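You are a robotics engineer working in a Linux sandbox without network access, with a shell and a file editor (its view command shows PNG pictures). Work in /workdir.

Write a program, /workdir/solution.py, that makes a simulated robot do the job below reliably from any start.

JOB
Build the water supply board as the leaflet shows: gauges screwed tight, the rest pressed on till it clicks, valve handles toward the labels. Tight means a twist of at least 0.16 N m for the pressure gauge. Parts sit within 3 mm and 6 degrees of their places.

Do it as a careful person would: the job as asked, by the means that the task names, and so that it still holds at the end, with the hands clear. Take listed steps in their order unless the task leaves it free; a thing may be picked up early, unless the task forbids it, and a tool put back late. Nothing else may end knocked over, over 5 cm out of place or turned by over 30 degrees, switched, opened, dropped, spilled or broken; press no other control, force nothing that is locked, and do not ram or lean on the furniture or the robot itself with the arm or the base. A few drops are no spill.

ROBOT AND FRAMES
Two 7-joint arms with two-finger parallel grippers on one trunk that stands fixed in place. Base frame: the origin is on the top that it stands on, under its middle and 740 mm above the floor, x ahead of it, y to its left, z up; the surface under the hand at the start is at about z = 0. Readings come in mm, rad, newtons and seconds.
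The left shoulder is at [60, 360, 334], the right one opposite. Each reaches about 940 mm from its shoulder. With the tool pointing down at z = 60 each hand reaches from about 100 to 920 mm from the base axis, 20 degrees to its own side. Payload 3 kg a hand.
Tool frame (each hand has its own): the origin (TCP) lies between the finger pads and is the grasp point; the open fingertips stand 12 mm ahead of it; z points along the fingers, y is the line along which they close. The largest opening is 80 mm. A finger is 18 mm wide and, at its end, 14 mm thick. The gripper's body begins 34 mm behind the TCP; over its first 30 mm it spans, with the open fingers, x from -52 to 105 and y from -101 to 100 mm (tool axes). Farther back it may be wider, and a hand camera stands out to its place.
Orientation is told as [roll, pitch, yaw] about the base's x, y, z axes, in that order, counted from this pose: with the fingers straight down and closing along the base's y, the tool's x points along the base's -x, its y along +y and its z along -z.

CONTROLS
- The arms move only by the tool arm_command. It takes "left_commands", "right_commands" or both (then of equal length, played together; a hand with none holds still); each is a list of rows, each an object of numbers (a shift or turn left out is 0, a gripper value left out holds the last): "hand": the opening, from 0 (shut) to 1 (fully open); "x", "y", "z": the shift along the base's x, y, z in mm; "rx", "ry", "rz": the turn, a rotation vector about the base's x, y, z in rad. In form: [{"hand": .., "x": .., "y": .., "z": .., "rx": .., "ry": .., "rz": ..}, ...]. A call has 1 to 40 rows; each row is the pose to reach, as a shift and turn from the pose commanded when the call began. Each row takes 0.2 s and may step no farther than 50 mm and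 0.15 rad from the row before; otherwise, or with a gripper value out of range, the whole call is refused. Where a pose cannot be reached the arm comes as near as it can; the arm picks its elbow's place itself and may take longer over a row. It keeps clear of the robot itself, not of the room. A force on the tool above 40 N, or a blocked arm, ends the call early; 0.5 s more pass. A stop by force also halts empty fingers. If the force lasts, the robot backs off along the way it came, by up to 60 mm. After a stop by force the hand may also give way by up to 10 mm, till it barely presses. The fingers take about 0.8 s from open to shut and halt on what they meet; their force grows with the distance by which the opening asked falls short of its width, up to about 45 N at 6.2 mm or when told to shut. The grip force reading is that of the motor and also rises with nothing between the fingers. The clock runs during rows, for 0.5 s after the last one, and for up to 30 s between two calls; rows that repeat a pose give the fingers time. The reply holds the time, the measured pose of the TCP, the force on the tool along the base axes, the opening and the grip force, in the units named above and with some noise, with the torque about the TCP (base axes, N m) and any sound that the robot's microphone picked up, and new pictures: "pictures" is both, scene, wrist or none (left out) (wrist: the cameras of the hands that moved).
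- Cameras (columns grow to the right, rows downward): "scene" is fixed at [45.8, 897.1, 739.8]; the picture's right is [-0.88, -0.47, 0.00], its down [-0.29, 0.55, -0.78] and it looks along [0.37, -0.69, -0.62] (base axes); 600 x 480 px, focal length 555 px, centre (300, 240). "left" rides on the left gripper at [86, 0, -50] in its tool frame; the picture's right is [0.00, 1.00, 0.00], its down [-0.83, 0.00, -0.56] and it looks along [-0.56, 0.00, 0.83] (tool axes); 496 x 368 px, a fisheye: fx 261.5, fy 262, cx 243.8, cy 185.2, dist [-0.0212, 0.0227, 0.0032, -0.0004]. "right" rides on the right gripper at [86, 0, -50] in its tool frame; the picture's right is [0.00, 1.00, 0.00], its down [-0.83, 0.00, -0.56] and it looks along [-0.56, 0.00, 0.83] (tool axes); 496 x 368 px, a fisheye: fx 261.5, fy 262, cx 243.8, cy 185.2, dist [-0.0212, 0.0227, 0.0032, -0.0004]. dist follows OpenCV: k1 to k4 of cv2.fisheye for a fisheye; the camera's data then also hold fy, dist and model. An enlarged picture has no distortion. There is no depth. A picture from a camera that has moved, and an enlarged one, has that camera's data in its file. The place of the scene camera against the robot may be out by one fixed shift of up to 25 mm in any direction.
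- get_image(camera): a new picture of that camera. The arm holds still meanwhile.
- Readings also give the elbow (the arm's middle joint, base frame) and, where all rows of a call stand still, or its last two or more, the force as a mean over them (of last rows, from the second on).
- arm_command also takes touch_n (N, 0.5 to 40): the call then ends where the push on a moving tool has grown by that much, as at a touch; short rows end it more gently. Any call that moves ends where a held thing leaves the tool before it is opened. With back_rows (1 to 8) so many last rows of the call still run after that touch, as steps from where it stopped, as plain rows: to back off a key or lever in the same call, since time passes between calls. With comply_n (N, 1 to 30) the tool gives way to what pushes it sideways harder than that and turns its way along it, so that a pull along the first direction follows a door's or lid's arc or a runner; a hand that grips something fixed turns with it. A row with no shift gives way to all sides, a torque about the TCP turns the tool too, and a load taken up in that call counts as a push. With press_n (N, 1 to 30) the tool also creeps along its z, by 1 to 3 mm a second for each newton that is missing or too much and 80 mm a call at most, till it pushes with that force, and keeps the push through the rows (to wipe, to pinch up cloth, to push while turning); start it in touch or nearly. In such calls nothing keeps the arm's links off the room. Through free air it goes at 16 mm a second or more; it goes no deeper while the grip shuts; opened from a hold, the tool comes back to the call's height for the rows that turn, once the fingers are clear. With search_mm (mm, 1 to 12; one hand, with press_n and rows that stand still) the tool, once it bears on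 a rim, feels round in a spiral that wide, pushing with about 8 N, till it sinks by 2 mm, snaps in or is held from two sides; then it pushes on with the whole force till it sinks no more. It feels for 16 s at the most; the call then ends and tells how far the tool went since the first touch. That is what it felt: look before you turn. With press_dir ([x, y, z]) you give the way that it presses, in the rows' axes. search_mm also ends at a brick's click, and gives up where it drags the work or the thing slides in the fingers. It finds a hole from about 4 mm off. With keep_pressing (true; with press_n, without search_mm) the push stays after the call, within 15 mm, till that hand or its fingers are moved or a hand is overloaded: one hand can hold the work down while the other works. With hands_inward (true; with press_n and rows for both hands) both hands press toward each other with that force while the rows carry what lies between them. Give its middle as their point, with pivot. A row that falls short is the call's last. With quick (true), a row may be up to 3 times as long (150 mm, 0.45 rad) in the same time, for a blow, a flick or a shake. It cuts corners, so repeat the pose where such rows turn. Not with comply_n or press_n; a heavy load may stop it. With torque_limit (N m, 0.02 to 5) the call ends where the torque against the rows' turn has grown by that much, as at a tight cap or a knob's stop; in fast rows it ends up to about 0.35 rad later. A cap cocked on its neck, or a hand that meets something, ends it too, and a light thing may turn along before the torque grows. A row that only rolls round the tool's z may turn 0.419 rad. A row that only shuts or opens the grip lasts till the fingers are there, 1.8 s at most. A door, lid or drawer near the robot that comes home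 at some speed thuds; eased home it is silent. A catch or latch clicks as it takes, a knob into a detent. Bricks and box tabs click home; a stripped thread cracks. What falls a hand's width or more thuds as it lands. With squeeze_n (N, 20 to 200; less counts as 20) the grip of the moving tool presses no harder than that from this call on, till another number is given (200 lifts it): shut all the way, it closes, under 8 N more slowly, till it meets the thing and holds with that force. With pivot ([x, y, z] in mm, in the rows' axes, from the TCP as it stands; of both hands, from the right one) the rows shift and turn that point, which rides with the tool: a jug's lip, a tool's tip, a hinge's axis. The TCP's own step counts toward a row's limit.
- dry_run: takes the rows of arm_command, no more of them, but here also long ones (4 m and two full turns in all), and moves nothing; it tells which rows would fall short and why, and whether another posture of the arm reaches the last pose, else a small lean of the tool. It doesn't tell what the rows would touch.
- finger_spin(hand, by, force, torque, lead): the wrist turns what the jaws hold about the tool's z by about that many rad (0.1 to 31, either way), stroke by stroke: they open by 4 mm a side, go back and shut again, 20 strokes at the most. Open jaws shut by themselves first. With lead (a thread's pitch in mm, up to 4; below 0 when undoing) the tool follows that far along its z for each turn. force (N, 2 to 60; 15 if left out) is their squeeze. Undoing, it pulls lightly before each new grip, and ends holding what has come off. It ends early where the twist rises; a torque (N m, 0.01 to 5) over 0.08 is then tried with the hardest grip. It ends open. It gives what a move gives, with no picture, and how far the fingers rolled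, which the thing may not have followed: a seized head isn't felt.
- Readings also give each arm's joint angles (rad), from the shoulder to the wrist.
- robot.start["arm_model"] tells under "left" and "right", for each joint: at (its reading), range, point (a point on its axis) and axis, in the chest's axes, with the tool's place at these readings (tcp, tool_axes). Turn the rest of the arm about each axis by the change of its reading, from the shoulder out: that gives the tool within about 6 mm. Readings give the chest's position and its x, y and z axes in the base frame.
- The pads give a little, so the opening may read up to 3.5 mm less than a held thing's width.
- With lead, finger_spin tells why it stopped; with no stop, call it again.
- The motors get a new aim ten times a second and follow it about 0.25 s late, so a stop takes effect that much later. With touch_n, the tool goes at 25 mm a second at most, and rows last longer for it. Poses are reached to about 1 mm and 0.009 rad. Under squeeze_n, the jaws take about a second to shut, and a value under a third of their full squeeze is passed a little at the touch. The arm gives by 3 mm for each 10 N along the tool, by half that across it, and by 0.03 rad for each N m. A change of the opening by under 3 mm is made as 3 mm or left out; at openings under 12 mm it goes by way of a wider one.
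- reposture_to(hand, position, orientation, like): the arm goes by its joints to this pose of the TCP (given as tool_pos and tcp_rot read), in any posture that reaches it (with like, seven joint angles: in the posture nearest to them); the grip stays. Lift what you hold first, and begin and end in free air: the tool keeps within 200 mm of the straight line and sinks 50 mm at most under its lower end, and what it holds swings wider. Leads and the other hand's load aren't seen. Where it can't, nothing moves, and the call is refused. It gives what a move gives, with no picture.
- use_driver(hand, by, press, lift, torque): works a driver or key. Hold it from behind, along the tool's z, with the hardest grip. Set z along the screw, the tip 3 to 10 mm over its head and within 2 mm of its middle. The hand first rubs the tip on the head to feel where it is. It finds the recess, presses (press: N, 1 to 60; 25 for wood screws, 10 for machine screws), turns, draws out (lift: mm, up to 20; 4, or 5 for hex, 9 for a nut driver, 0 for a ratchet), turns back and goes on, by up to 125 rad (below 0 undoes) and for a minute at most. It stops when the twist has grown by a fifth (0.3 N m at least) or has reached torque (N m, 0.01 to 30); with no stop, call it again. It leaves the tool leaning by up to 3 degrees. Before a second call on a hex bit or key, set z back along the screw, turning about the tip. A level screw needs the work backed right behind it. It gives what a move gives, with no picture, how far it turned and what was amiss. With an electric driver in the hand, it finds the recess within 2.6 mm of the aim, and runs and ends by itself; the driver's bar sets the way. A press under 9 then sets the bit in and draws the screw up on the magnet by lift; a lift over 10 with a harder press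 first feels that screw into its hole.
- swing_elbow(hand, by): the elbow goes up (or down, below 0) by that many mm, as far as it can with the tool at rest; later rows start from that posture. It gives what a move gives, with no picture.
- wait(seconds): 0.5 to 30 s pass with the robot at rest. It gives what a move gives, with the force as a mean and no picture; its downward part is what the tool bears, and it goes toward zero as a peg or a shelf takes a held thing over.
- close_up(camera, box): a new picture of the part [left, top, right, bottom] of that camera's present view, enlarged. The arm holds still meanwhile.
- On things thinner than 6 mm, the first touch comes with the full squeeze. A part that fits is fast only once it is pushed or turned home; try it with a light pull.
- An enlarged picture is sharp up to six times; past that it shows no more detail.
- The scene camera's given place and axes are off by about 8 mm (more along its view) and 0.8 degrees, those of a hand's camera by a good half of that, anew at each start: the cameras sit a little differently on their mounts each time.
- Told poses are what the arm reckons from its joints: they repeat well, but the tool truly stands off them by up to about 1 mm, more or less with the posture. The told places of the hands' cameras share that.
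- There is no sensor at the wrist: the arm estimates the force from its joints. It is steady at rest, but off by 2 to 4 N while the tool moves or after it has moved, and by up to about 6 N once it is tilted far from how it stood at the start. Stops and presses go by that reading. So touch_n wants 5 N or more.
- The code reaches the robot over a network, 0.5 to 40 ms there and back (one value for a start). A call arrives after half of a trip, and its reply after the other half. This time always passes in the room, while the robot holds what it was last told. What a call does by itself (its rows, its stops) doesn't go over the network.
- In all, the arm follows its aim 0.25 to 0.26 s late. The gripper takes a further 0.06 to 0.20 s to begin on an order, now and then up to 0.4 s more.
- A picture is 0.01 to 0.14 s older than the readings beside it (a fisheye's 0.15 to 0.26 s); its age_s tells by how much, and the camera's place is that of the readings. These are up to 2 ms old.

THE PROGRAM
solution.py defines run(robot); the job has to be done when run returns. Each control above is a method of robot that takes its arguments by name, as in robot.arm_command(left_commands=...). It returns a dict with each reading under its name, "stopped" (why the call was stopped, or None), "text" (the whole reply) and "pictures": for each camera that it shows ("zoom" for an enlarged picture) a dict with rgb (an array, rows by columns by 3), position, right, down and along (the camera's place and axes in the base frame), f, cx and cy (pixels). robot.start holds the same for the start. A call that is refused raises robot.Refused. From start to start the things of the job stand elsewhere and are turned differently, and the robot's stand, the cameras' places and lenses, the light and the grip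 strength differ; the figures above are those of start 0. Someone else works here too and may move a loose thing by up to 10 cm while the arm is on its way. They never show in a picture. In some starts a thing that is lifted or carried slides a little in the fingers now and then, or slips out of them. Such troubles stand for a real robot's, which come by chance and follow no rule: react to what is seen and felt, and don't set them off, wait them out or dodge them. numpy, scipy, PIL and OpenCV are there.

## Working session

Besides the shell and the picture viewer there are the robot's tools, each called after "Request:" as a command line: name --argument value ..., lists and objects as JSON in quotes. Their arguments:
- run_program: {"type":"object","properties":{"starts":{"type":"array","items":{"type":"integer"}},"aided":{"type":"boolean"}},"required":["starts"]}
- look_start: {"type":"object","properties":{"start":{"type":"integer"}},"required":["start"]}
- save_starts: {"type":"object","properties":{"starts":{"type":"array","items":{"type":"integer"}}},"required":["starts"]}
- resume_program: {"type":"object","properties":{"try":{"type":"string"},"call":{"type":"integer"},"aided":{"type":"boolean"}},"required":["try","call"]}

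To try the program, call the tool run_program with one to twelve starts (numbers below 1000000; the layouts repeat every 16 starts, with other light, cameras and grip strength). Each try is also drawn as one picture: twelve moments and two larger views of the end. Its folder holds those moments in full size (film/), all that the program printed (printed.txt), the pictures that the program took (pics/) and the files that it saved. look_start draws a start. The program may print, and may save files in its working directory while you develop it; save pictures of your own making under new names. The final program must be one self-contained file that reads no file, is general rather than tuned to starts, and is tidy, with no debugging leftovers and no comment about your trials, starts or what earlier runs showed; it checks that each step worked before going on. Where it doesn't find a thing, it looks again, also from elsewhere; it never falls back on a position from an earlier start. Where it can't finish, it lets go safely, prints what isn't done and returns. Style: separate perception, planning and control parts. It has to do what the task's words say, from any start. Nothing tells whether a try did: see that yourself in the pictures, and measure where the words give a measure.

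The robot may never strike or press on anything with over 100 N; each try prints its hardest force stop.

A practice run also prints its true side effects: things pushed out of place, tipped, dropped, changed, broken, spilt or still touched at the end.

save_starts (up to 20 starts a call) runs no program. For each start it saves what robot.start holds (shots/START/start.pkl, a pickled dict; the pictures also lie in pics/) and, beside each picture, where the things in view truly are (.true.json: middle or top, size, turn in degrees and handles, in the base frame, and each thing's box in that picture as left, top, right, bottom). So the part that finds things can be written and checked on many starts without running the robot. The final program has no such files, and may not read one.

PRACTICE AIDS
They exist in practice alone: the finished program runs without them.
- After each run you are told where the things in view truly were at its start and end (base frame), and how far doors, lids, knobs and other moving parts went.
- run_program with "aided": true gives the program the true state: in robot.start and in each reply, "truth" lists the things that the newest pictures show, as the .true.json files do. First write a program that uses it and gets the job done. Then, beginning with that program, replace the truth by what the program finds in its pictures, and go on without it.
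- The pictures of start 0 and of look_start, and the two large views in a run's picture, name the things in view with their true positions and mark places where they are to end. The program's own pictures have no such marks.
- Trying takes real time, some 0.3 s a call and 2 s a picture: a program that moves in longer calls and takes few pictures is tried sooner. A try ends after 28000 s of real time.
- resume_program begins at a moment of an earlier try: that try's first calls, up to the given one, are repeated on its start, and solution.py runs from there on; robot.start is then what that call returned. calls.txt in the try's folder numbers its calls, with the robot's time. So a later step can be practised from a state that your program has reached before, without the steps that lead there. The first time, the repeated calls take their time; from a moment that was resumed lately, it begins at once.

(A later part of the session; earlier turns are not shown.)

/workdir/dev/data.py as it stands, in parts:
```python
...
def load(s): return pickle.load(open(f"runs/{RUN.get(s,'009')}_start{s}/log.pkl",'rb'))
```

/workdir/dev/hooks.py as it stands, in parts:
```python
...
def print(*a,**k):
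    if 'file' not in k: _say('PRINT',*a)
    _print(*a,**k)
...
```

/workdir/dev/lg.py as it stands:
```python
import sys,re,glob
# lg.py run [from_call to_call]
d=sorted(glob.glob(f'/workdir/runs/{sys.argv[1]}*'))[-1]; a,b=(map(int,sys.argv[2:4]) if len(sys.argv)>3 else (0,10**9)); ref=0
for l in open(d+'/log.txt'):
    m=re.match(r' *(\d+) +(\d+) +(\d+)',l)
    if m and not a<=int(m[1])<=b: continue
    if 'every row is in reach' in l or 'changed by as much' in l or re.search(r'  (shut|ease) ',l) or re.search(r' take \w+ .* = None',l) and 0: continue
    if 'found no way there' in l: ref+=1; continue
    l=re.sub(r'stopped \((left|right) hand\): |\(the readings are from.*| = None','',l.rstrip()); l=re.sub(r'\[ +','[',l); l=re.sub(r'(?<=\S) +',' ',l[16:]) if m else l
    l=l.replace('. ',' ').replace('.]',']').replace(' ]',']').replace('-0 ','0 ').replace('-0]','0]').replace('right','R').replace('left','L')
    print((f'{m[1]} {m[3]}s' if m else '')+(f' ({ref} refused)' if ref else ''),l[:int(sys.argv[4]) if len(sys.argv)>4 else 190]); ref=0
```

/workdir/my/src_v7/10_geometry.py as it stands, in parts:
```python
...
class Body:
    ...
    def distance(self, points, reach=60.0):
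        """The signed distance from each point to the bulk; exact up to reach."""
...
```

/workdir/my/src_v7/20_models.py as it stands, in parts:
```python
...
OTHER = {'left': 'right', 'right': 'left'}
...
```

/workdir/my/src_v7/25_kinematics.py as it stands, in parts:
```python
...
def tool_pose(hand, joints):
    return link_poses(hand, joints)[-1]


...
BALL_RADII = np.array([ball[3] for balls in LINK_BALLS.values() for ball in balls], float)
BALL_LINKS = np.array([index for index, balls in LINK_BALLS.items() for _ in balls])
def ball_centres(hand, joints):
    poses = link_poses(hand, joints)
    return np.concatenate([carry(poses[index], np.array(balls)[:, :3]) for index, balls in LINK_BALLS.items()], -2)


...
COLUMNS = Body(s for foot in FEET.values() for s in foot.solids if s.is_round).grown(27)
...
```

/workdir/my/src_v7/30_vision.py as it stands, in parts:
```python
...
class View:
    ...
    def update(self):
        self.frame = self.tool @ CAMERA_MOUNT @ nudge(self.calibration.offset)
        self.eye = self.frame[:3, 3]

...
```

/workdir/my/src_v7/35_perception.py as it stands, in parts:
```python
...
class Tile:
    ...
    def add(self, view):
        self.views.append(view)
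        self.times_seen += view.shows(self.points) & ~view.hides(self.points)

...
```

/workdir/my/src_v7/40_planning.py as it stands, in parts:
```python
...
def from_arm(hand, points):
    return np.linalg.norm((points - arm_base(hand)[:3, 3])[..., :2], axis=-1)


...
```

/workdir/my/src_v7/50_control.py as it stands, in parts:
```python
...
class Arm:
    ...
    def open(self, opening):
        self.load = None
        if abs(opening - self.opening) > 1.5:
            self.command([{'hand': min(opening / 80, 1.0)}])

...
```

View /workdir/my/o.png

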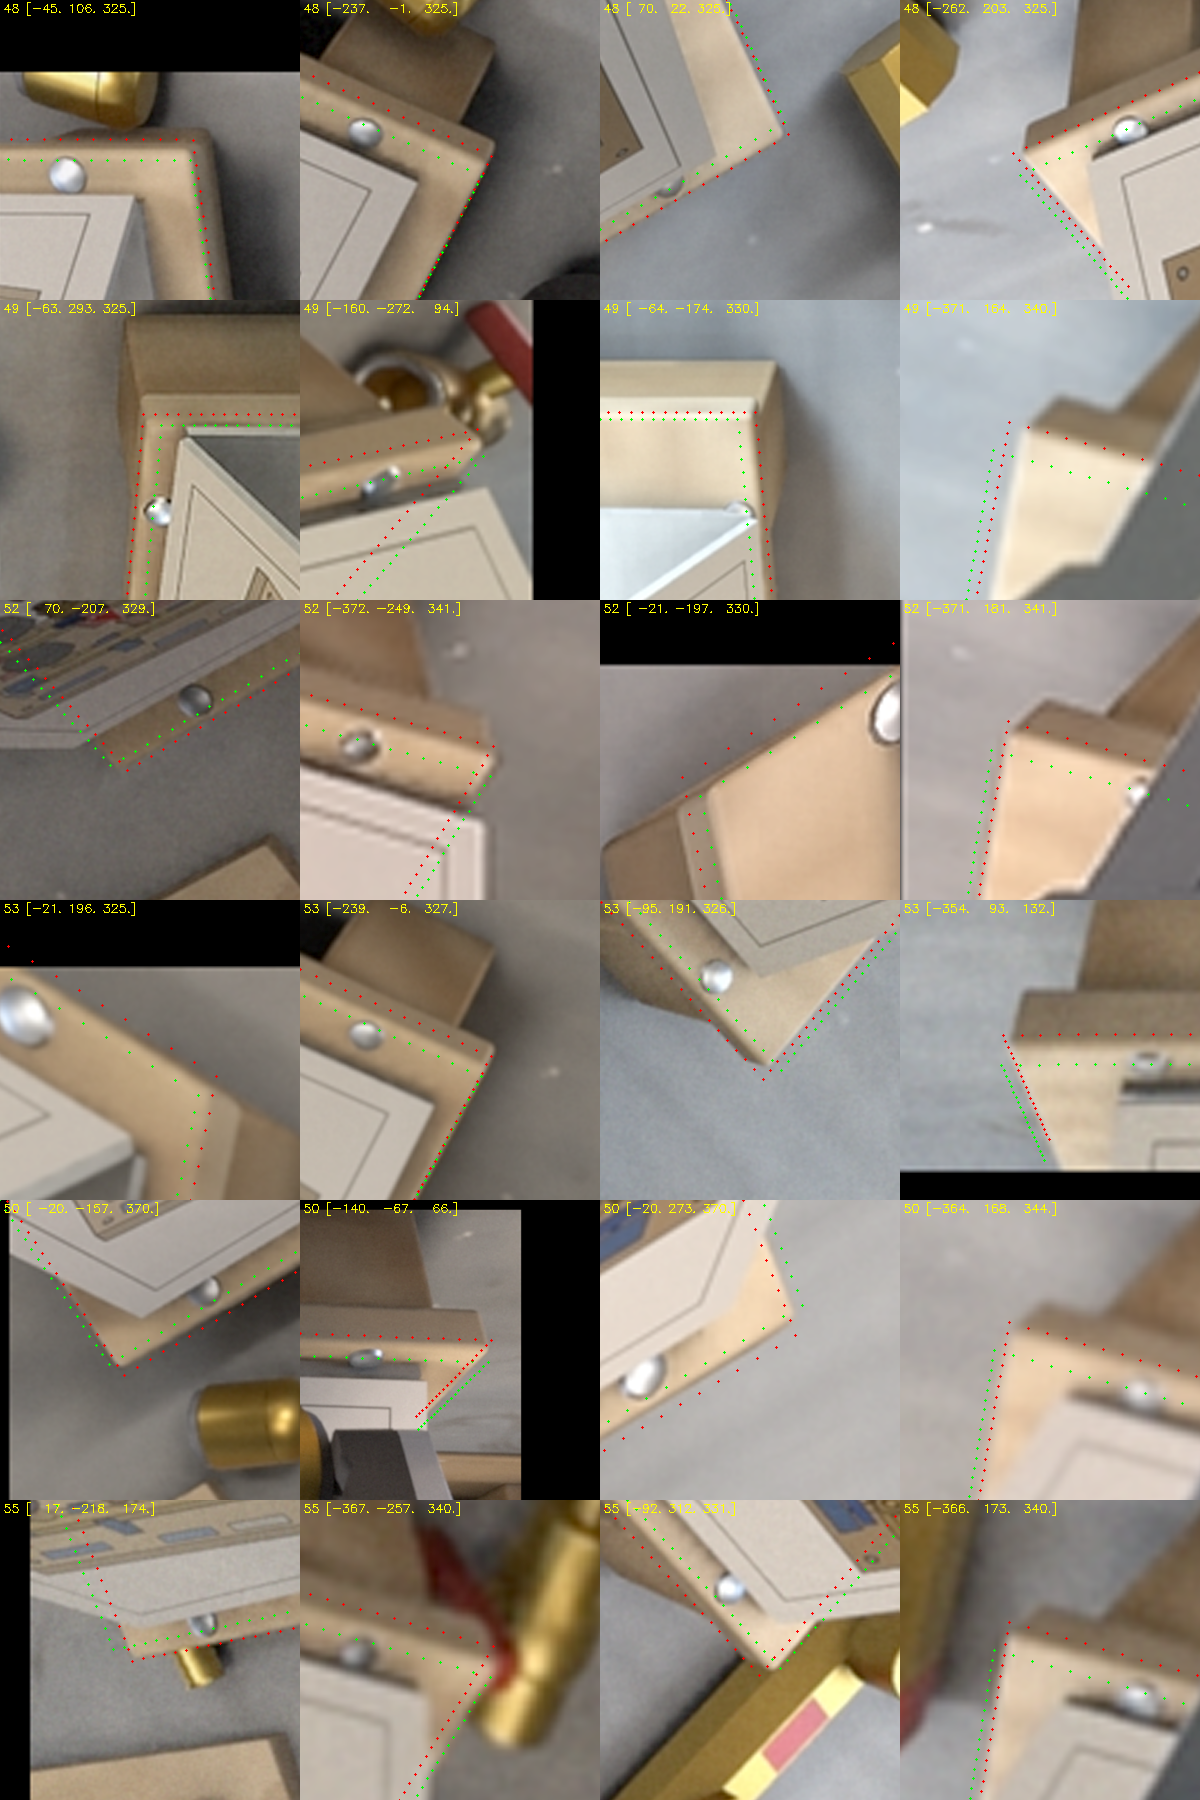

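```bash
cd /workdir; export OMP_NUM_THREADS=1 OPENBLAS_NUM_THREADS=1; cat > dev/t_k4.py <<'E'
exec(open('/workdir/dev/jb.py').read())
import os
R=[]
for d in sorted(glob.glob('/workdir/runs/03[23]_start*')):
    if not os.path.exists(d+'/job.pkl'): continue
    calls=pickle.load(open(d+'/job.pkl','rb'))['calls']; st={}
    for n,c,a,r in calls:
        if c=='reposture_to' and a['hand']+'_joint angles' in st:
            h=a['hand']; R.append((d[-11:],n,h,np.array(st[h+'_joint angles']),np.array(a['like']),st[h+'_grip_width'],None if r is None else np.array(r[h+'_joint angles']),np.array(st[OTHER[h]+'_joint angles'])))
        if r: st.update(r)
pickle.dump(R,open('/workdir/my/R2.pkl','wb'))
print(len(R),sum(r[6] is None for r in R))
E
python dev/t_k4.py; cat > dev/t_k5.py <<'E'
exec(open('/workdir/dev/jb.py').read())
R=pickle.load(open('/workdir/my/R2.pkl','rb'))
def feat(h,q):
    C=ball_centres(h,q); m=BALL_LINKS==8; T=tool_pose(h,q)
    col=(COLUMNS.distance(C[m],200)-BALL_RADII[m]).min()
    w=(BALL_LINKS>=5)&(BALL_LINKS<8); colw=(COLUMNS.distance(C[w],200)-BALL_RADII[w]).min()
    me=BALL_LINKS>=7; th=BALL_LINKS<=3
    own=(np.linalg.norm(C[me,None]-C[th],axis=-1)-BALL_RADII[me,None]-BALL_RADII[th]).min()
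    f5=BALL_LINKS==5; hs=(np.linalg.norm(C[m,None]-C[f5],axis=-1)-BALL_RADII[m,None]-BALL_RADII[f5]).min()
    return np.array([col,colw,own,hs,from_arm(h,T[:3,3]),T[2,3]]).round()
seen=set()
for run,n,h,a,b,w,got,o in R:
    if got is None and (run,tuple(b.round(2))) not in seen:
        seen.add((run,tuple(b.round(2)))); print(run[2:3],run[-2:],n,h[0],'w%.0f'%w,b,feat(h,b),'from',feat(h,a),'%.2f'%a[3])
for lo,hi in ((2.6,2.7),(2.7,2.75),(2.75,2.8),(2.8,2.85),(2.85,2.88),(2.88,2.92)):
    s=[r for r in R if lo<r[4][3]<=hi]; print(lo,hi,len(s),sum(r[6] is None for r in s))
E
python dev/t_k5.py
```

```text
13684 88
2 27 588 l w36 [ 0.81 -0.73 -1.35  2.9  -1.23  0.83 -1.31] [103.   3. 116.  33. 319. 135.] from [156.  32. 156.  40. 365. 188.] 2.80
2 27 1094 l w24 [-0.    0.01 -0.88  2.77 -1.77 -0.11  0.08] [115.  45. 156.  48. 366. 129.] from [ 77.  93.  95.  51. 280. 108.] 2.65
2 27 1094 l w24 [ 0.05  0.08 -0.77  2.65 -1.63 -0.05  0.08] [158.  75. 208.  48. 424. 137.] from [ 77.  93.  95.  51. 280. 108.] 2.65
2 27 1095 l w24 [ 0.26  0.02 -0.59  2.3  -1.33  0.14  0.35] [158. 130. 359.  37. 596. 310.] from [158. 120. 224.  46. 468. 158.] 2.48
2 32 481 l w23 [ 0.47 -0.07 -0.67  2.77  1.64  0.37 -1.95] [158.  38. 185.  30. 392. 132.] from [ 62.  48.  64.  33. 270. 129.] 2.82
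2 32 481 l w23 [ 0.44 -0.11 -0.56  2.82  1.79  0.33 -1.72] [134.  25. 173.  36. 372. 131.] from [ 62.  48.  64.  33. 270. 129.] 2.82
2 32 481 l w23 [ 0.5  -0.2  -0.8   2.72  1.69  0.32 -2.02] [158.  43. 189.  29. 428. 184.] from [ 62.  48.  64.  33. 270. 129.] 2.82
2 32 481 l w23 [ 0.46 -0.07 -0.71  2.62  1.58  0.29 -1.52] [158.  74. 237.  40. 466. 188.] from [ 62.  48.  64.  33. 270. 129.] 2.82
2 33 778 r w22 [ 0.55 -0.03  0.02  2.31 -1.18  0.09 -0.65] [158. 130. 362.  30. 602. 345.] from [158. 130. 305.  27. 553. 227.] 2.19
2 33 778 r w22 [ 0.49 -0.01  0.    2.41 -1.16  0.32 -0.94] [158. 130. 338.  27. 557. 262.] from [158. 130. 305.  27. 553. 227.] 2.19
2 37 806 l w60 [ 0.23 -1.51 -1.48  2.9  -1.15  1.95  0.67] [ 17.  15.  37.  29. 192. 140.] from [ 28.  18.  36.  28. 209. 197.] 2.88
2 37 813 l w60 [ 0.23 -1.47 -1.48  2.9  -1.14  1.92 -2.48] [ 53.  15.  85.  29. 192. 140.] from [ 68.  20.  85.  33. 211. 154.] 2.88
2 37 815 l w60 [ 0.25 -1.58 -1.59  2.89 -1.07  1.87 -2.3 ] [ 44.  26.  86.  28. 179. 136.] from [ 62.  44.  99.  28. 193. 130.] 2.82
2 37 846 l w47 [ 0.42  0.03 -0.86  2.56 -1.46  0.19 -2.19] [158.  94. 268.  28. 486. 181.] from [158. 110. 182.  29. 399. 137.] 2.57
2 39 218 r w16 [ 1.06  0.08 -1.46  2.46 -1.43  0.19 -3.33] [158. 115. 248.  43. 531. 227.] from [158. 130. 217.  40. 506. 244.] 2.41
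2 39 218 r w16 [ 1.13 -0.01 -1.66  2.3  -1.45  0.45 -3.4 ] [158. 130. 298.  40. 591. 305.] from [158. 130. 217.  40. 506. 244.] 2.41
2 39 218 r w16 [ 0.93 -0.01 -1.33  2.39 -1.42  0.33 -3.19] [158. 130. 279.  49. 560. 264.] from [158. 130. 217.  40. 506. 244.] 2.41
2 46 1317 r w37 [-1.52 -0.51  1.48  2.85 -1.15  0.27 -0.73] [123.  34. 137.  28. 370. 129.] from [158.  44. 186.  32. 425. 226.] 2.79
2 46 1318 r w37 [-1.47 -0.53  1.33  2.89 -0.93  0.33 -0.71] [118.  32. 133.  29. 368. 152.] from [158.  52. 162.  28. 411. 193.] 2.78
2 46 1781 l w31 [ 1.27 -1.58  0.05  2.42  0.51  2.74  1.09] [ 77. 130. 117. -19. 140. 518.] from [134. 130. 177.  33. 209. 564.] 2.15
3 46 1163 l w24 [ 1.62 -0.15 -1.34  2.84 -2.08 -0.2  -1.48] [121.  35. 108.  38. 312. 141.] from [ 74. 101. 137.  32. 302. 101.] 2.51
3 46 1164 l w24 [ 1.78 -0.14 -1.45  2.81 -1.34 -0.04 -1.39] [158.  32. 159.  35. 394. 149.] from [111.  53. 132.  35. 297. 113.] 2.78
3 48 529 l w24 [ 1.   -0.05 -0.63  2.81  1.69  0.43 -1.29] [131.  28. 180.  33. 366. 114.] from [ 66.  19.  85.  28. 294. 126.] 2.88
3 48 529 l w24 [ 1.04 -0.11 -0.69  2.87  1.82  0.29 -1.24] [108.  13. 147.  31. 338. 112.] from [ 66.  19.  85.  28. 294. 126.] 2.88
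3 48 529 l w24 [ 1.3   0.11 -0.84  2.73  1.67  0.3  -1.55] [152.  56. 191.  41. 384.  99.] from [ 66.  19.  85.  28. 294. 126.] 2.88
3 48 529 l w24 [ 1.27  0.05 -0.9   2.7   1.38  0.37 -1.57] [158.  62. 211.  42. 411. 121.] from [ 66.  19.  85.  28. 294. 126.] 2.88
3 48 529 l w24 [ 1.02 -0.1  -0.77  2.83  1.66  0.18 -1.38] [124.  23. 160.  35. 362. 122.] from [ 66.  19.  85.  28. 294. 126.] 2.88
3 49 626 l w60 [-0.86  0.81  1.59  2.9  -1.32  0.85  1.38] [ 99.  13. 136.  35. 306. 106.] from [158.  84. 220.  30. 461. 216.] 2.59
3 50 244 r w16 [-1.29  1.55  1.57  2.89 -1.21  1.55 -1.54] [ 74.  18.  91.  41. 253. 140.] from [127. 109. 135.  41. 306. 164.] 2.63
3 50 244 r w16 [-1.26  1.48  1.63  2.83 -1.3   1.47 -1.49] [110.  36. 116.  39. 301. 146.] from [127. 109. 135.  41. 306. 164.] 2.63
3 51 252 r w16 [ 0.06 -0.15  0.15  2.89  1.66 -0.03 -1.55] [111.   2. 180.  41. 349. 150.] from [ 80.  98. 128.  28. 313. 135.] 2.61
3 51 254 r w16 [ 0.44 -0.4   0.6   2.85  1.5   0.12 -1.81] [158.  -0. 176.  34. 405. 239.] from [112.  21. 130.  41. 350. 267.] 2.85
3 52 243 r w28 [ 0.95 -1.42 -1.51  2.91 -1.48  1.44 -0.96] [ 76.  10.  95.  28. 300. 136.] from [104.  42. 103.  38. 325. 284.] 2.77
3 54 207 r w16 [ 0.84 -0.08 -1.28  2.89 -1.62 -0.42 -2.44] [128.  11. 126.  29. 344. 168.] from [158. 126. 181.  36. 470. 259.] 2.45
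3 54 207 r w16 [ 0.85 -0.26 -1.24  2.67 -1.5   0.02 -2.8 ] [158.  60. 200.  38. 459. 225.] from [158. 126. 181.  36. 470. 259.] 2.45
3 54 207 r w16 [ 0.84 -0.27 -1.61  2.85 -1.84 -0.26 -2.74] [ 99.  28.  94.  36. 342. 167.] from [158. 126. 181.  36. 470. 259.] 2.45
3 54 207 r w16 [ 0.58 -0.46 -1.11  2.84 -1.32  0.12 -2.69] [158.  11. 179.  34. 411. 222.] from [158. 126. 181.  36. 470. 259.] 2.45
3 54 208 r w16 [ 0.74 -0.11 -1.25  2.51 -1.28  0.13 -2.77] [158. 104. 270.  37. 528. 252.] from [158. 126. 181.  36. 470. 259.] 2.45
3 54 208 r w16 [ 0.56 -0.46 -1.18  2.72 -1.52  0.1  -2.82] [158.  42. 188.  38. 448. 254.] from [158. 126. 181.  36. 470. 259.] 2.45
3 54 208 r w16 [ 0.62 -0.22 -1.07  2.55 -1.4   0.13 -2.72] [158.  86. 255.  35. 509. 267.] from [158. 126. 181.  36. 470. 259.] 2.45
3 54 208 r w16 [ 0.62 -0.31 -1.31  2.78 -1.4  -0.01 -2.79] [158.  34. 176.  37. 421. 199.] from [158. 126. 181.  36. 470. 259.] 2.45
3 54 208 r w16 [ 0.71 -0.26 -1.28  2.61 -1.41 -0.04 -2.65] [158.  76. 228.  33. 490. 258.] from [158. 126. 181.  36. 470. 259.] 2.45
3 54 208 r w16 [ 0.74 -0.32 -1.43  2.8  -1.37 -0.12 -2.65] [158.  32. 170.  33. 415. 199.] from [158. 126. 181.  36. 470. 259.] 2.45
3 54 527 l w80 [ 2.11 -1.5  -1.47  2.89 -1.15  1.9  -0.49] [ 15.  16.  31.  33. 201. 143.] from [114. 108. 102.  37. 278. 197.] 2.56
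3 55 222 r w16 [ 1.11  0.   -1.5   2.4  -2.03 -0.03 -2.81] [158. 130. 221.  38. 515. 242.] from [158. 130. 172.  51. 410. 217.] 2.37
3 55 342 l w24 [-0.76  0.32  1.76  2.76  1.69 -0.34 -2.19] [151.  41. 135.  28. 370. 146.] from [130.  58. 175.  36. 367. 117.] 2.73
3 55 558 r w36 [-0.95  0.95  1.3   2.65 -0.9  -0.01 -2.13] [158. 100. 241.  28. 489. 203.] from [158. 130. 315.  35. 548. 196.] 2.32
3 56 941 r w23 [-0.67  0.87  0.9   2.38 -1.98 -0.3  -2.71] [158. 130. 215.  35. 469. 137.] from [158. 130. 297.  46. 574. 212.] 2.32
3 56 941 r w23 [-0.64  0.45  0.94  2.55 -1.69 -0.21 -2.77] [158. 111. 193.  37. 453. 156.] from [158. 130. 297.  46. 574. 212.] 2.32
3 57 942 l w24 [-1.48  0.43  1.17  2.89 -1.78 -0.41  1.47] [ 90.  15.  96.  38. 329. 177.] from [158.  54. 186.  28. 414. 140.] 2.79
3 57 946 l w24 [-0.69  0.55  1.5   2.82 -1.23  0.54  1.14] [128.  36. 173.  29. 350. 104.] from [109.  47. 142.  28. 312. 115.] 2.78
3 57 951 l w23 [-0.72  0.73  1.56  2.86 -1.16  0.76 -0.96] [ 91.  26. 123.  28. 315. 104.] from [120.  54. 126.  29. 321. 137.] 2.80
3 57 984 r w36 [-0.66  0.41  1.72  2.89 -0.97  0.58 -0.38] [101.  18. 134.  36. 312. 103.] from [146. 130. 273.  31. 530. 296.] 2.42
3 57 986 r w36 [-0.64  0.62  1.49  2.89 -1.24  0.44 -0.34] [107.  19. 128.  38. 335. 109.] from [158.  95. 217.  40. 433. 148.] 2.65
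2.6 2.7 1211 5
2.7 2.75 621 4
2.75 2.8 491 4
2.8 2.85 312 15
2.85 2.88 204 6
2.88 2.92 240 39
```

```bash
cd /workdir; export OMP_NUM_THREADS=1 OPENBLAS_NUM_THREADS=1; cat > dev/t_k6.py <<'E'
exec(open('/workdir/dev/jb.py').read())
R=pickle.load(open('/workdir/my/R2.pkl','rb'))
A=np.array([r[3] for r in R]); B=np.array([r[4] for r in R]); ref=np.array([r[6] is None for r in R])
dev=np.array([0 if r[6] is None else np.ptp(ball_centres(r[2],np.array([r[6],r[4]])),axis=0).max() for r in R])
ok=B[:,3]<2.87
print('rows: |q6| bins; cols |q5| bins; n/refused/dev>55')
for lo,hi in ((-0.6,-0.3),(-0.3,-0.15),(-0.15,0),(0,.15),(.15,.3),(.3,.45),(.45,.6),(.6,.9),(.9,3.2)):
    out=[]
    for a,b in ((0,.5),(.5,.9),(.9,1.3),(1.3,1.8),(1.8,2.2),(2.2,3)):
        m=ok&(B[:,5]>=lo)&(B[:,5]<hi)&(abs(B[:,4])>=a)&(abs(B[:,4])<b); out.append('%5d/%2d/%2d'%(m.sum(),(m&ref).sum(),(m&(dev>55)).sum()))
    print('%5.2f'%lo,*out)
m=(B[:,3]>=2.87)
for a,b in ((0,.5),(.5,.9),(.9,1.3),(1.3,1.8),(1.8,3)):
    k=m&(abs(B[:,4])>=a)&(abs(B[:,4])<b); print(a,b,k.sum(),(k&ref).sum())
print(np.percentile(dev,[50,90,99,99.9,100]))
for k in np.argsort(-dev)[:12]: print(R[k][0],R[k][1],R[k][2][0],dev[k].round(),R[k][4],R[k][6])
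E
python dev/t_k6.py
```

```text
rows: |q6| bins; cols |q5| bins; n/refused/dev>55
-0.60     2/ 0/ 0     0/ 0/ 0     1/ 0/ 0     2/ 1/ 0     9/ 0/ 0    46/ 0/ 0
-0.30     9/ 0/ 0    16/ 0/ 0     9/ 0/ 0     7/ 1/ 0    19/ 5/ 0     8/ 0/ 0
-0.15    22/ 0/ 0     9/ 0/ 0     9/ 1/ 0    16/ 6/ 0    21/ 1/ 0     4/ 0/ 0
 0.00    29/ 0/ 0    16/ 0/ 0    15/ 2/ 0    29/ 6/ 0    11/ 0/ 0     3/ 0/ 0
 0.15    52/ 0/ 0    46/ 0/ 0    28/ 3/ 0    27/ 5/ 0     7/ 0/ 0     1/ 0/ 0
 0.30   185/ 0/ 0    75/ 0/ 0    42/ 1/ 0    25/ 6/ 0     8/ 0/ 0     2/ 0/ 0
 0.45   567/ 0/ 0    86/ 0/ 0    55/ 3/ 0    19/ 1/ 0    16/ 0/ 0     2/ 0/ 0
 0.60  2422/ 0/ 1   347/ 0/ 0    94/ 4/ 0    51/ 0/ 0    22/ 0/ 0     1/ 0/ 0
 0.90  7593/ 0/ 1  1072/ 1/ 0   188/ 0/ 0    37/ 1/ 0     2/ 0/ 0     3/ 0/ 0
0 0.5 158 0
0.5 0.9 63 0
0.9 1.3 53 28
1.3 1.8 14 11
1.8 3 9 1
[ 2.2   6.49 15.8  29.38 95.7 ]
032_start40 221 l 96.0 [ 0.11 -0.02 -0.12  2.44 -0.28  1.14  0.86] [ 0.27  0.02 -0.12  2.44 -0.17  0.98  0.84]
032_start25 261 r 78.0 [ 1.04 -0.02 -1.38  2.56 -0.01  0.64  0.55] [ 2.34  0.   -2.68  2.56  0.02  0.64  0.54]
033_start53 957 r 42.0 [-0.25  0.15  0.48  2.53  0.25  0.75 -2.6 ] [-0.19  0.17  0.49  2.49  0.23  0.79 -2.63]
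033_start55 687 r 40.0 [0.1  0.01 0.64 2.5  0.33 0.91 0.57] [ 0.81  0.01 -0.07  2.5   0.34  0.91  0.56]
033_start49 503 l 35.0 [ 0.3  -0.   -0.16  2.73  0.92  0.69 -2.35] [-0.24 -0.    0.38  2.73  0.92  0.69 -2.35]
033_start55 686 r 34.0 [ 0.14  0.01  0.41  2.54  0.43  0.98 -0.2 ] [ 0.71  0.01 -0.17  2.54  0.43  0.98 -0.2 ]
033_start53 1016 l 33.0 [-1.38  0.03  0.79  2.75 -2.51 -0.39  0.91] [-0.79  0.02  0.2   2.76 -2.48 -0.4   0.86]
032_start46 2662 l 32.0 [ 2.52 -1.49 -0.99  2.89 -1.07  1.7  -0.84] [ 2.45 -1.4  -0.96  2.9  -1.03  1.61 -0.89]
033_start57 294 r 32.0 [ 0.81 -0.54 -1.17  2.58 -0.2   0.68  1.61] [ 0.78 -0.41 -1.13  2.56 -0.08  0.66  1.51]
032_start34 276 r 32.0 [-1.94 -1.19  1.3   2.9   1.08  1.77 -0.26] [-1.91 -1.09  1.26  2.91  1.04  1.69 -0.22]
032_start46 3055 l 31.0 [ 2.52 -1.49 -0.99  2.89 -1.07  1.7  -0.84] [ 2.45 -1.41 -0.96  2.9  -1.03  1.61 -0.89]
033_start54 533 l 31.0 [ 1.92 -1.58 -1.28  2.78 -0.84  1.78 -0.36] [ 1.88 -1.49 -1.26  2.8  -0.8   1.71 -0.41]
```

```bash
cd /workdir; python dev/lg.py 033_start51 325 400 170; echo; python dev/lg.py 033_start46 205 270 170
```

```text
328 1182s    inspect L red header = ([387.2 -104.2 30]t0 [386.9 -104.4 29.6]t0) err[1.2 0.8 0] tilt 0/0 askew 0.2 high -0.4 #22
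329 1183s   clear_board
329 1183s   fit end stop on stub 2 of the blue header
329 1183s    fetch end stop on stub 2 of the blue header
329 1184s     examine <end stop [259, 287, 13] t97> R
341 1210s     = <end stop [261, 288, 12] t90> err[0.6 0.5 0.2] tilt 90/90 c0.87
341 1210s     pick_up
349 1229s      recheck R <end stop [261, 288, 12] t90> err[1.3 0.5 0.2] tilt 90/90 #22 s0.91 d[0.6 0.1 0.1] r[0 0 -1.3]
351 1233s       feel R [245.7 280.7 20.1]t3 = 0.20 at [245.6 280.8 20.2] F[0.7 0.3 0] w39.9
352 1234s      take R <end stop [261, 288, 12] t90> side w24+12 at[7.8 0 -1.6] m5.8 SKEW at [245.6 280.8 20.3] F[0.7 0.5 0.2] w23.4
354 1239s      check_grip R = ( True) side w24+12 at[6.5 -0.7 2.7] m5.8 err[-3.2 -1.8 1] tilt 90/90 #23 s0.60 d[-3.4 -2.7 1.4] r[0 0 0]
354 1239s     hand_over R
355 1241s     hand_over R !! the hands found no way to meet
355 1241s   PRINT Setback: the hands found no way to meet.
355 1241s   put_down R
356 1242s    check_grip R = ( True) side w24+12 at[5.9 -0.8 3.3] m5.8 err[-3.7 -2.1 1.6] tilt 90/90 #24 s0.60 d[-0.5 -0.4 0.5] r[0 0 0]
362 1262s    feel R [411.2 -425.1 10.1]t3 = 9.77 at [410.8 -425.1 19.9] F[0.5 -0.3 -0.3] w23.4
364 1265s   survey None

215 997s    = <end stop [518, 61, 13] t94> err[1 -2 0.9] tilt 94/90 c0.74
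215 999s    make_room <end stop [518, 61, 13] t94>
215 1002s     pick_up
222 1015s      recheck L <end stop [518, 61, 13] t94> !! the end stop has moved
222 1015s   PRINT Setback: the end stop has moved.
223 1016s   clear_board
223 1018s    examine <end stop [518, 61, 13] t94> L
233 1045s    examine <end stop [518, 61, 13] t94> L !! the end stop is no longer where it was
233 1045s   PRINT Setback: the end stop is no longer where it was.
233 1045s   survey [518 61 12.9]
258 1186s   <blue header [457, -470, 32] t0> <red header [455, -358, 32] t0> <end stop [105, 106, 14] t100> <red valve [189, 101, 22] t74> <blue valve [10, 191, 15] t94> <blue valv
258 1186s   clear_board
258 1186s    examine <end stop [491, -16, 12] t90> R
```

```bash
cd /workdir; python dev/lg.py 033_start40 200 250 170; echo;  python dev/lg.py 033_start56 325 365 170; echo; python dev/lg.py 033_start55 295 335 170; echo; grep -n "shut to\|touched something on\|has moved" runs/033_start{48,54,46,40,49}/log.txt | grep PRINT | cut -c1-120
```

```text
203 1019s    = <red valve [476, 107, 19] t110> err[0.3 -0.3 -0.2] tilt 110/109 c0.77
203 1025s    make_room <red valve [476, 107, 19] t110>
203 1025s     pick_up
211 1040s      recheck L <red valve [476, 107, 19] t110> err[0.4 -0.3 -0.2] tilt 110/109 #0 s0.75 d[0 0 0.1] r[0 0 0]
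213 1043s       feel L [448.7 91 33.2]t5 = 0.76 at [448.3 91.6 33.4] F[0.4 0.9 0.1] w35.6
214 1045s      take L <red valve [476, 107, 19] t110> side w24+12 at[0 3.4 5.1] m10.5 at [448.4 91.2 33.5] F[-0.5 1.3 0.2] w23.7
215 1047s     put_down L
216 1048s      check_grip L = ( True) side w24+12 at[0.5 4.3 7.5] m10.5 err[-2.4 -0.8 0.3] tilt 110/110 #1 s0.54 d[-2.3 -1 0] r[1.3 0.4 -0.5]
223 1076s      feel L [574.3 438.3 11.5]t17 = 8.13 at [575.5 437.6 19.5] F[-1.2 -0.2 1.2] w23.5
225 1081s    examine <end stop [517, 216, 12] t90> L
234 1109s    = <end stop [516, 216, 12] t90> err[0 0.5 0.2] tilt 90/90 c0.81
234 1110s    make_room <end stop [516, 216, 12] t90>
234 1111s    make_room <end stop [516, 216, 12] t90> !! the end stop could not be gripped
234 1111s   PRINT Setback: the end stop could not be gripped.
234 1111s   clear_board
234 1113s   fit blue header
234 1113s    fetch blue header
234 1115s     examine <blue header [533, -352, 32] t0> R
246 1148s     = <blue header [533, -352, 32] t0> err[0.3 -0.2 0] tilt 0/0 c0.66
246 1148s     pick_up

325 1217s   clear_board
325 1219s    examine <end stop [516, 216, 12] t90> L
334 1238s    = <end stop [516, 217, 12] t90> err[0.5 0.5 0.2] tilt 90/90 c0.94
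334 1239s    make_room <end stop [516, 217, 12] t90>
334 1240s     pick_up
346 1258s      recheck R <end stop [516, 217, 12] t90> !! the end stop has moved
346 1258s   PRINT Setback: the end stop has moved.
347 1259s   clear_board
347 1260s    examine <end stop [516, 217, 12] t90> L
358 1281s    = <end stop [499, 165, 12] t90> err[-0.7 -0.5 0.2] tilt 90/90 c0.94
358 1282s    make_room <end stop [499, 165, 12] t90>
358 1285s     pick_up

305 1235s     = <end stop [104, 202, 12] t90> err[0.5 -0.3 0.2] tilt 90/90 c0.87
305 1235s     pick_up
314 1248s      recheck R <end stop [104, 202, 12] t90> err[1.2 1.4 0.2] tilt 90/90 #18 s0.68 d[0.8 1.7 0] r[0 0 1.2]
316 1252s       feel R [102.1 194.6 15.6]t15 = 6.84 at [102.5 195.2 22.4] F[-0.9 -1.3 1.3] w43.9
316 1252s      take R <end stop [105, 203, 12] t90> side w24+12 at[3.4 0 6.1] m8.0 SKEW !! the R hand touched something on its way to the end stop
316 1252s   PRINT Setback: the R hand touched something on its way to the end stop.
317 1253s   fit end stop on stub 2 of the blue header
317 1253s    fetch end stop on stub 2 of the blue header
317 1257s     examine <end stop [290, 525, 12] t90> L
327 1277s     = <end stop [289, 525, 12] t90> err[0.1 -0.1 0.2] tilt 90/90 c0.81
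327 1277s     pick_up
335 1289s      recheck L <end stop [289, 525, 12] t90> err[-0.5 1 0.2] tilt 90/90 #19 s0.63 d[-0.5 1.2 0] r[0 0 1.7]

runs/033_start48/log.txt:30: 244   322  1016  PRINT Setback: the right hand touched something on its way to the end stop
runs/033_start48/log.txt:43: 267   360  1063  PRINT Setback: the left hand touched something on its way to the end stop.
runs/033_start48/log.txt:178: 507   825  1694  PRINT Setback: the left hand shut to 2 mm on the end stop.
runs/033_start54/log.txt:95: 328   472  1376  PRINT Setback: the right hand shut to 0 mm on the end stop.
runs/033_start46/log.txt:12: 222   293  1015  PRINT Setback: the end stop has moved.
runs/033_start46/log.txt:421:1079  1760  2853  PRINT Setback: the right hand touched something on its way to the red val
runs/033_start40/log.txt:257: 778  1316  2389  PRINT Setback: the end stop has moved.
runs/033_start49/log.txt:218: 642  1024  1945  PRINT Setback: the gauge has moved.
```

```bash
cd /workdir; python dev/lg.py 033_start48 485 510 180; echo;  python dev/lg.py 033_start54 305 330 180; echo; python dev/lg.py 033_start46 1060 1100 180; cat dev/slips.py | head -5; python dev/slips.py 033_start40 033_start46 033_start49 033_start51 033_start53 033_start56 033_start57 2>&1 | cut -c1-200 | tail -30
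```

```text
487 1655s    inspect L gauge on the blue header = ([273.4 113.2 66.6]t0 [273.7 113.4 66.5]t0) err[-0.6 0.2 -0.3] tilt 0/0 askew -0.0 high -0.2 #38
488 1656s   clear_board
488 1656s   fit end stop on stub 2 of the red header
488 1656s    fetch end stop on stub 2 of the red header
488 1660s     examine <end stop [140, 18, 12] t90> L
497 1676s     = <end stop [145, 18, 12] t90> err[-0.5 1 0.2] tilt 90/90 c0.89
497 1676s     pick_up
503 1688s      recheck L <end stop [145, 18, 12] t90> err[-0.8 0.7 0.2] tilt 90/90 #38 s0.82 d[-0.3 -0.3 0] r[0 0 -0.3]
505 1692s       feel L [148 -0.6 19.1]t16 = 0.26 at [147.9 -0.8 19.2] F[-1 1.8 1.3] w48.1
507 1694s      take L <end stop [145, 18, 12] t90> side w24+12 at[6.9 0 -3.6] m4.5 SKEW !! the L hand shut to 2 mm on the end stop
507 1694s   PRINT Setback: the L hand shut to 2 mm on the end stop.
508 1696s   fit end stop on stub 2 of the red header
508 1696s    fetch end stop on stub 2 of the red header
508 1697s     examine <end stop [295, 504, 12] t90> L

314 1352s     = <end stop [137, 242, 12] t90> err[0 -0.6 0.2] tilt 90/90 c0.81
314 1352s     pick_up
324 1367s      recheck R <end stop [137, 242, 12] t90> err[0.4 -0.4 0.2] tilt 90/90 #19 s0.99 d[0.5 0.1 0] r[0 0 -1.1]
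326 1370s       feel R [155.4 249.1 19.2]t50 = 0.61 at [155 249.5 19.4] F[3.2 -2 0.6] w47.9
328 1376s      take R <end stop [137, 243, 12] t90> side w24+12 at[7 0 -4.2] m4.3 SKEW !! the R hand shut to 0 mm on the end stop
328 1376s   PRINT Setback: the R hand shut to 0 mm on the end stop.
329 1377s   fit end stop on stub 2 of the blue header
329 1377s    fetch end stop on stub 2 of the blue header
329 1378s     examine <end stop [335, 394, 12] t90> R

1060 2826s   clear_board
1060 2826s   fit red valve on stub 1 of the red header
1060 2826s    fetch red valve on stub 1 of the red header
1060 2827s     examine <red valve [189, 101, 22] t74> L
1068 2840s     = <red valve [189, 101, 21] t75> err[-0.2 -0.1 -1.2] tilt 75/75 c0.84
1068 2840s     pick_up
1077 2851s      recheck R <red valve [189, 101, 21] t75> err[1.2 0.5 -1] tilt 75/75 #128 s0.61 d[1.5 0.6 0.2] r[0 0 0.1]
1079 2853s       feel R [172.7 80.8 21.3]t15 = 25.73 at [172.1 81.7 47] F[1.1 0.5 -0.2] w35.9
1079 2853s      take R <red valve [190, 102, 21] t75> side w24+12 at[0 7 14] m8.3 !! the R hand touched something on its way to the red valve
1079 2853s   PRINT Setback: the R hand touched something on its way to the red valve.
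1080 2855s   fit red valve on stub 1 of the red header
1080 2855s    fetch red valve on stub 1 of the red header
1080 2856s     examine <red valve [307, 301, 24] t94> R
1088 2865s     = <red valve [306, 301, 24] t94> err[-0.1 1 0] tilt 94/94 c0.85
1088 2865s     pick_up
1094 2871s      recheck R <red valve [306, 301, 24] t94> err[0 0.2 0] tilt 94/94 #129 s0.66 d[0.1 -0.8 -0.1] r[0 0 -0.3]
1096 2873s       feel R [320.1 278.5 27.3]t4 = 0.19 at [320.2 278.6 27.2] F[1.2 -0.8 -0.8] w35.9
1097 2875s      take R <red valve [306, 300, 24] t94> side w24+12 at[0.9 3.4 14] m11.0 at [320.1 278.6 27.3] F[0.5 -1.4 -0.4] w23.8
1098 2877s     hand_over R
import sys; exec(open('/workdir/dev/jb.py').read())
np.set_printoptions(precision=0,suppress=True)
for run in sys.argv[1:]:
    J=Job(run); C=[c for c in J.calls if c[3] is not None]; print('==',run,J.board[:2,3])
    for i,(n,control,a,r) in enumerate(C):
== 033_start40 [330.  45.]
303 arm_c left from [ 337. -196.   50.] at [ 337. -197.  104.] to [] dt 1.2 since grip 1.2 w 0.0 None
399 arm_c left from [514. 215.  20.] at [513. 212.  73.] to [] dt 1.2 since grip 1.2 w 0.0 None
709 arm_c right from [119. 171.  15.] at [182. 107. 126.] to [] dt 2.5 since grip 2.5 w 0.0 thud
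829 repos right from [ 407. -266.  160.] at [ 407. -234.  135.] to [ 406. -229.  134.] dt 1.9 since grip 12.6 w 0.0 thud
== 033_start46 [ 330. -105.]
376 arm_c right from [ 401. -433.   50.] at [ 401. -433.  136.] to [] dt 2.0 since grip 2.0 w 0.0 None
== 033_start49 [ 330. -105.]
560 arm_c right from [173.  30.  28.] at [184.  41.  77.] to [] dt 1.3 since grip 1.3 w 12.7 None
== 033_start51 [ 330. -105.]
707 arm_c left from [249. 343.  19.] at [301. 291.  98.] to [] dt 1.9 since grip 1.9 w 0.0 None
883 arm_c left from [482. 240.  27.] at [483. 238. 101.] to [] dt 1.4 since grip 1.4 w 0.0 None
1104 arm_c right from [450. 384.  39.] at [450. 365.  90.] to [] dt 1.5 since grip 1.5 w 0.0 None
== 033_start53 [330.  95.]
505 arm_c left from [652. 357.  19.] at [569. 356.  85.] to [] dt 1.9 since grip 1.9 w 0.0 None
557 arm_c left from [587. 359.  18.] at [582. 364.  66.] to [] dt 1.2 since grip 1.2 w 0.0 None
957 repos right from [366.  27. 160.] at [ 447. -207.  117.] to [ 446. -238.  111.] dt 1.8 since grip 8.5 w 0.0 thud
1023 arm_c left from [315. 413.  43.] at [314. 410. 128.] to [] dt 1.7 since grip 1.7 w 0.0 None
== 033_start56 [330.  45.]
511 arm_c left from [628. 365.  19.] at [567. 427. 104.] to [] dt 2.3 since grip 2.3 w 0.0 None
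== 033_start57 [ 330. -105.]
294 repos right from [ 526. -544.  195.] at [ 504. -477.  248.] to [ 500. -468.  258.] dt 1.7 since grip 12.4 w 0.0 None
```

```bash
cd /workdir; cat runs/03[23]_start*/log.txt | grep " take " | grep -c . ; grep -h " take " runs/03[23]_start*/log.txt | grep "SKEW" | sed 's/ = None at.* w/ OK w/; s/^ *[0-9]* *[0-9]* *[0-9]* *take//; s/  */ /g' | sort -k4,5 | cut -c1-170 | awk '{print}' | sed 's/right/R/;s/left/L/; s/side //' | sort -t'[' -k3 | head -70; echo; grep -h " take " runs/03[23]_start*/log.txt | grep -v SKEW | grep '!!' | sed 's/  */ /g' | cut -c1-190
```

```text
693
 R <blue valve [199, 201, 15] t94> w24+12 at[ 0. 9.7 16.6] m0.8 SKEW OK w26.9
 R <blue valve [10, 190, 15] t94> w24+12 at[ 1.2 -4.7 7.7] m9.5 SKEW OK w23.4
 L <blue valve [467, 121, 19] t80> w12+12 at[ 1.4 10.9 77.8] m7.8 SKEW OK w11.3
 L <blue valve [468, 121, 19] t80> w12+12 at[ 1.4 11. 77.2] m7.5 SKEW OK w11.2
 R <blue valve [250, 310, 16] t88> w12+12 at[ 29.8 -19.2 35. ] m4.8 SKEW OK w14.6
 L <end stop [159, 165, 12] t90> w24+12 at[ 3.7 0. -0.3] m9.9 SKEW OK w23.0
 R <end stop [101, 243, 12] t90> w31+12 at[ 4.7 8.4 15.5] m2.5 SKEW OK w35.6
 R <end stop [106, 203, 12] t90> w24+12 at[ 4.8 -0. -0.4] m10.8 SKEW OK w23.1
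 L <end stop [522, 181, 12] t90> w31+12 at[ 5. -0.6 15.5] m3.9 SKEW !! the left hand touched something on its way to the end stop
 R <end stop [455, 65, 12] t90> w24+12 at[ 5.4 -0. -4.8] m5.0 SKEW OK w23.0
 R <end stop [490, -16, 12] t90> w31+12 at[ 6.1 -3.5 15.5] m2.9 SKEW OK w30.8
 L <end stop [514, -148, 12] t90> w31+12 at[ 6.1 -6.6 15.5] m6.3 SKEW OK w30.4
 R <end stop [455, 66, 12] t90> w24+12 at[ 6.2 -0. -2.9] m4.7 SKEW OK w22.5
 L <end stop [517, 217, 13] t95> w31+12 at[ 6.7 3. 15.5] m3.7 SKEW OK w30.6
 R <end stop [522, 182, 13] t93> w31+12 at[ 6.8 -0.2 15.5] m4.3 SKEW !! the right hand touched something on its way to the end stop
 L <end stop [145, 18, 12] t90> w24+12 at[ 6.9 0. -3.6] m4.5 SKEW !! the left hand shut to 2 mm on the end stop
 R <end stop [137, 243, 12] t90> w24+12 at[ 7. -0. -4.2] m4.3 SKEW !! the right hand shut to 0 mm on the end stop
 L <end stop [614, 363, 12] t90> w24+12 at[ 7.1 0. -0.1] m3.3 SKEW OK w23.0
 L <end stop [614, 363, 12] t90> w24+12 at[ 7.1 0. -0.1] m4.3 SKEW OK w22.8
 R <end stop [516, -77, 12] t90> w31+12 at[ 7.2 -1.8 15.5] m6.3 SKEW OK w34.2
 R <end stop [522, 182, 12] t90> w31+12 at[ 7.4 -5.4 15.5] m5.4 SKEW OK w30.4
 R <gauge [469, 92, 24] t90> w13+12 at[ 7.5 -0. -2.3] m7.4 SKEW OK w10.9
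 R <end stop [522, 181, 12] t90> w31+12 at[ 7.5 -1. 15.5] m3.9 SKEW OK w30.4
 R <end stop [261, 288, 12] t90> w24+12 at[ 7.8 -0. -1.6] m5.8 SKEW OK w23.4
 L <gauge [468, 93, 24] t90> w13+12 at[ 7.9 0. -1.2] m6.8 SKEW OK w10.8
 L <end stop [511, -6, 12] t90> w31+12 at[ 8. -7.1 15.5] m4.6 SKEW OK w35.3
 R <end stop [453, 4, 12] t90> w31+12 at[ 8. 4.6 15.5] m4.2 SKEW OK w30.5
 R <end stop [517, 217, 13] t94> w31+12 at[ 8.5 1.1 15.5] m6.7 SKEW OK w30.6
 L <end stop [603, 332, 12] t90> w24+12 at[ 9.2 -0. 16.4] m5.9 SKEW OK w23.5
 R <end stop [452, 5, 12] t90> w31+7 at[ 9.2 3.4 15.5] m5.1 SKEW OK w35.0
 L <end stop [590, 351, 12] t90> w24+12 at[ 9.6 0. 25. ] m6.0 SKEW OK w23.0
 L <end stop [465, 189, 12] t90> w24+7 at[ 9.7 2.6 11. ] m1.4 SKEW OK w22.8
 R <end stop [523, 202, 12] t90> w31+12 at[10. -2.6 15.5] m7.1 SKEW OK w30.3
 L <end stop [466, 188, 12] t90> w31+12 at[10. 0. 15.5] m1.7 SKEW OK w30.3
 R <end stop [512, 219, 12] t90> w31+12 at[10. 1.8 15.5] m5.8 SKEW OK w30.4
 R <end stop [518, 63, 13] t94> w31+12 at[10.1 -2.6 15.5] m7.1 SKEW OK w30.8
 R <end stop [500, 164, 12] t90> w31+12 at[10.3 1.2 15.5] m6.4 SKEW OK w30.6
 L <blue valve [132, 461, 15] t94> w12+12 at[27.3 15. 35. ] m11.1 SKEW OK w11.6
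 R <blue valve [183, 192, 15] t94> w12+12 at[27.3 19.9 35. ] m4.6 SKEW OK w11.5
 R <blue valve [183, 192, 15] t94> w12+12 at[27.3 19.9 35. ] m4.6 SKEW OK w11.5
 R <blue valve [183, 192, 15] t94> w12+12 at[27.3 19.9 35. ] m4.6 SKEW OK w11.5
 R <end stop [105, 203, 12] t90> w24+12 at[3.4 0. 6.1] m8.0 SKEW !! the right hand touched something on its way to the end stop
 R <blue valve [199, 204, 15] t94> w12+12 at[33.1 17.1 35. ] m1.6 SKEW OK w12.8
 L <blue valve [132, 460, 15] t94> w12+12 at[34.7 15. 35. ] m2.6 SKEW OK w11.6
 R <blue valve [220, 313, 17] t94> w12+12 at[34.8 -7.2 35. ] m5.9 SKEW OK w11.6
 L <end stop [615, 362, 13] t94> w24+12 at[4.9 0. 6.1] m4.8 SKEW OK w23.5
 L <end stop [465, 390, 12] t90> w24+12 at[6.8 0. 5.2] m9.3 SKEW OK w22.8
 R <end stop [105, 202, 12] t90> w24+12 at[6.8 0. 5.2] m9.3 SKEW OK w23.2
 L <end stop [598, 413, 12] t90> w24+7 at[6.8 0. 9.2] m3.9 SKEW OK w23.0
 L <end stop [603, 338, 12] t90> w24+12 at[9.7 0. 4.4] m4.3 SKEW OK w23.1

 784 1273 2237 take right <blue valve [382, 154, 26] t74> side w24+12 at[ 2.5 9.3 12.6] m6.5 !! the right hand touched something on its way to the blue valve
2943 4437 6145 take right <red valve [191, 102, 20] t76> side w24+12 at[ 0. 7. 14.] m8.6 !! the right hand touched something on its way to the red valve
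1079 1760 2853 take right <red valve [190, 102, 21] t75> side w24+12 at[ 0. 7. 14.] m8.3 !! the right hand touched something on its way to the red valve
```

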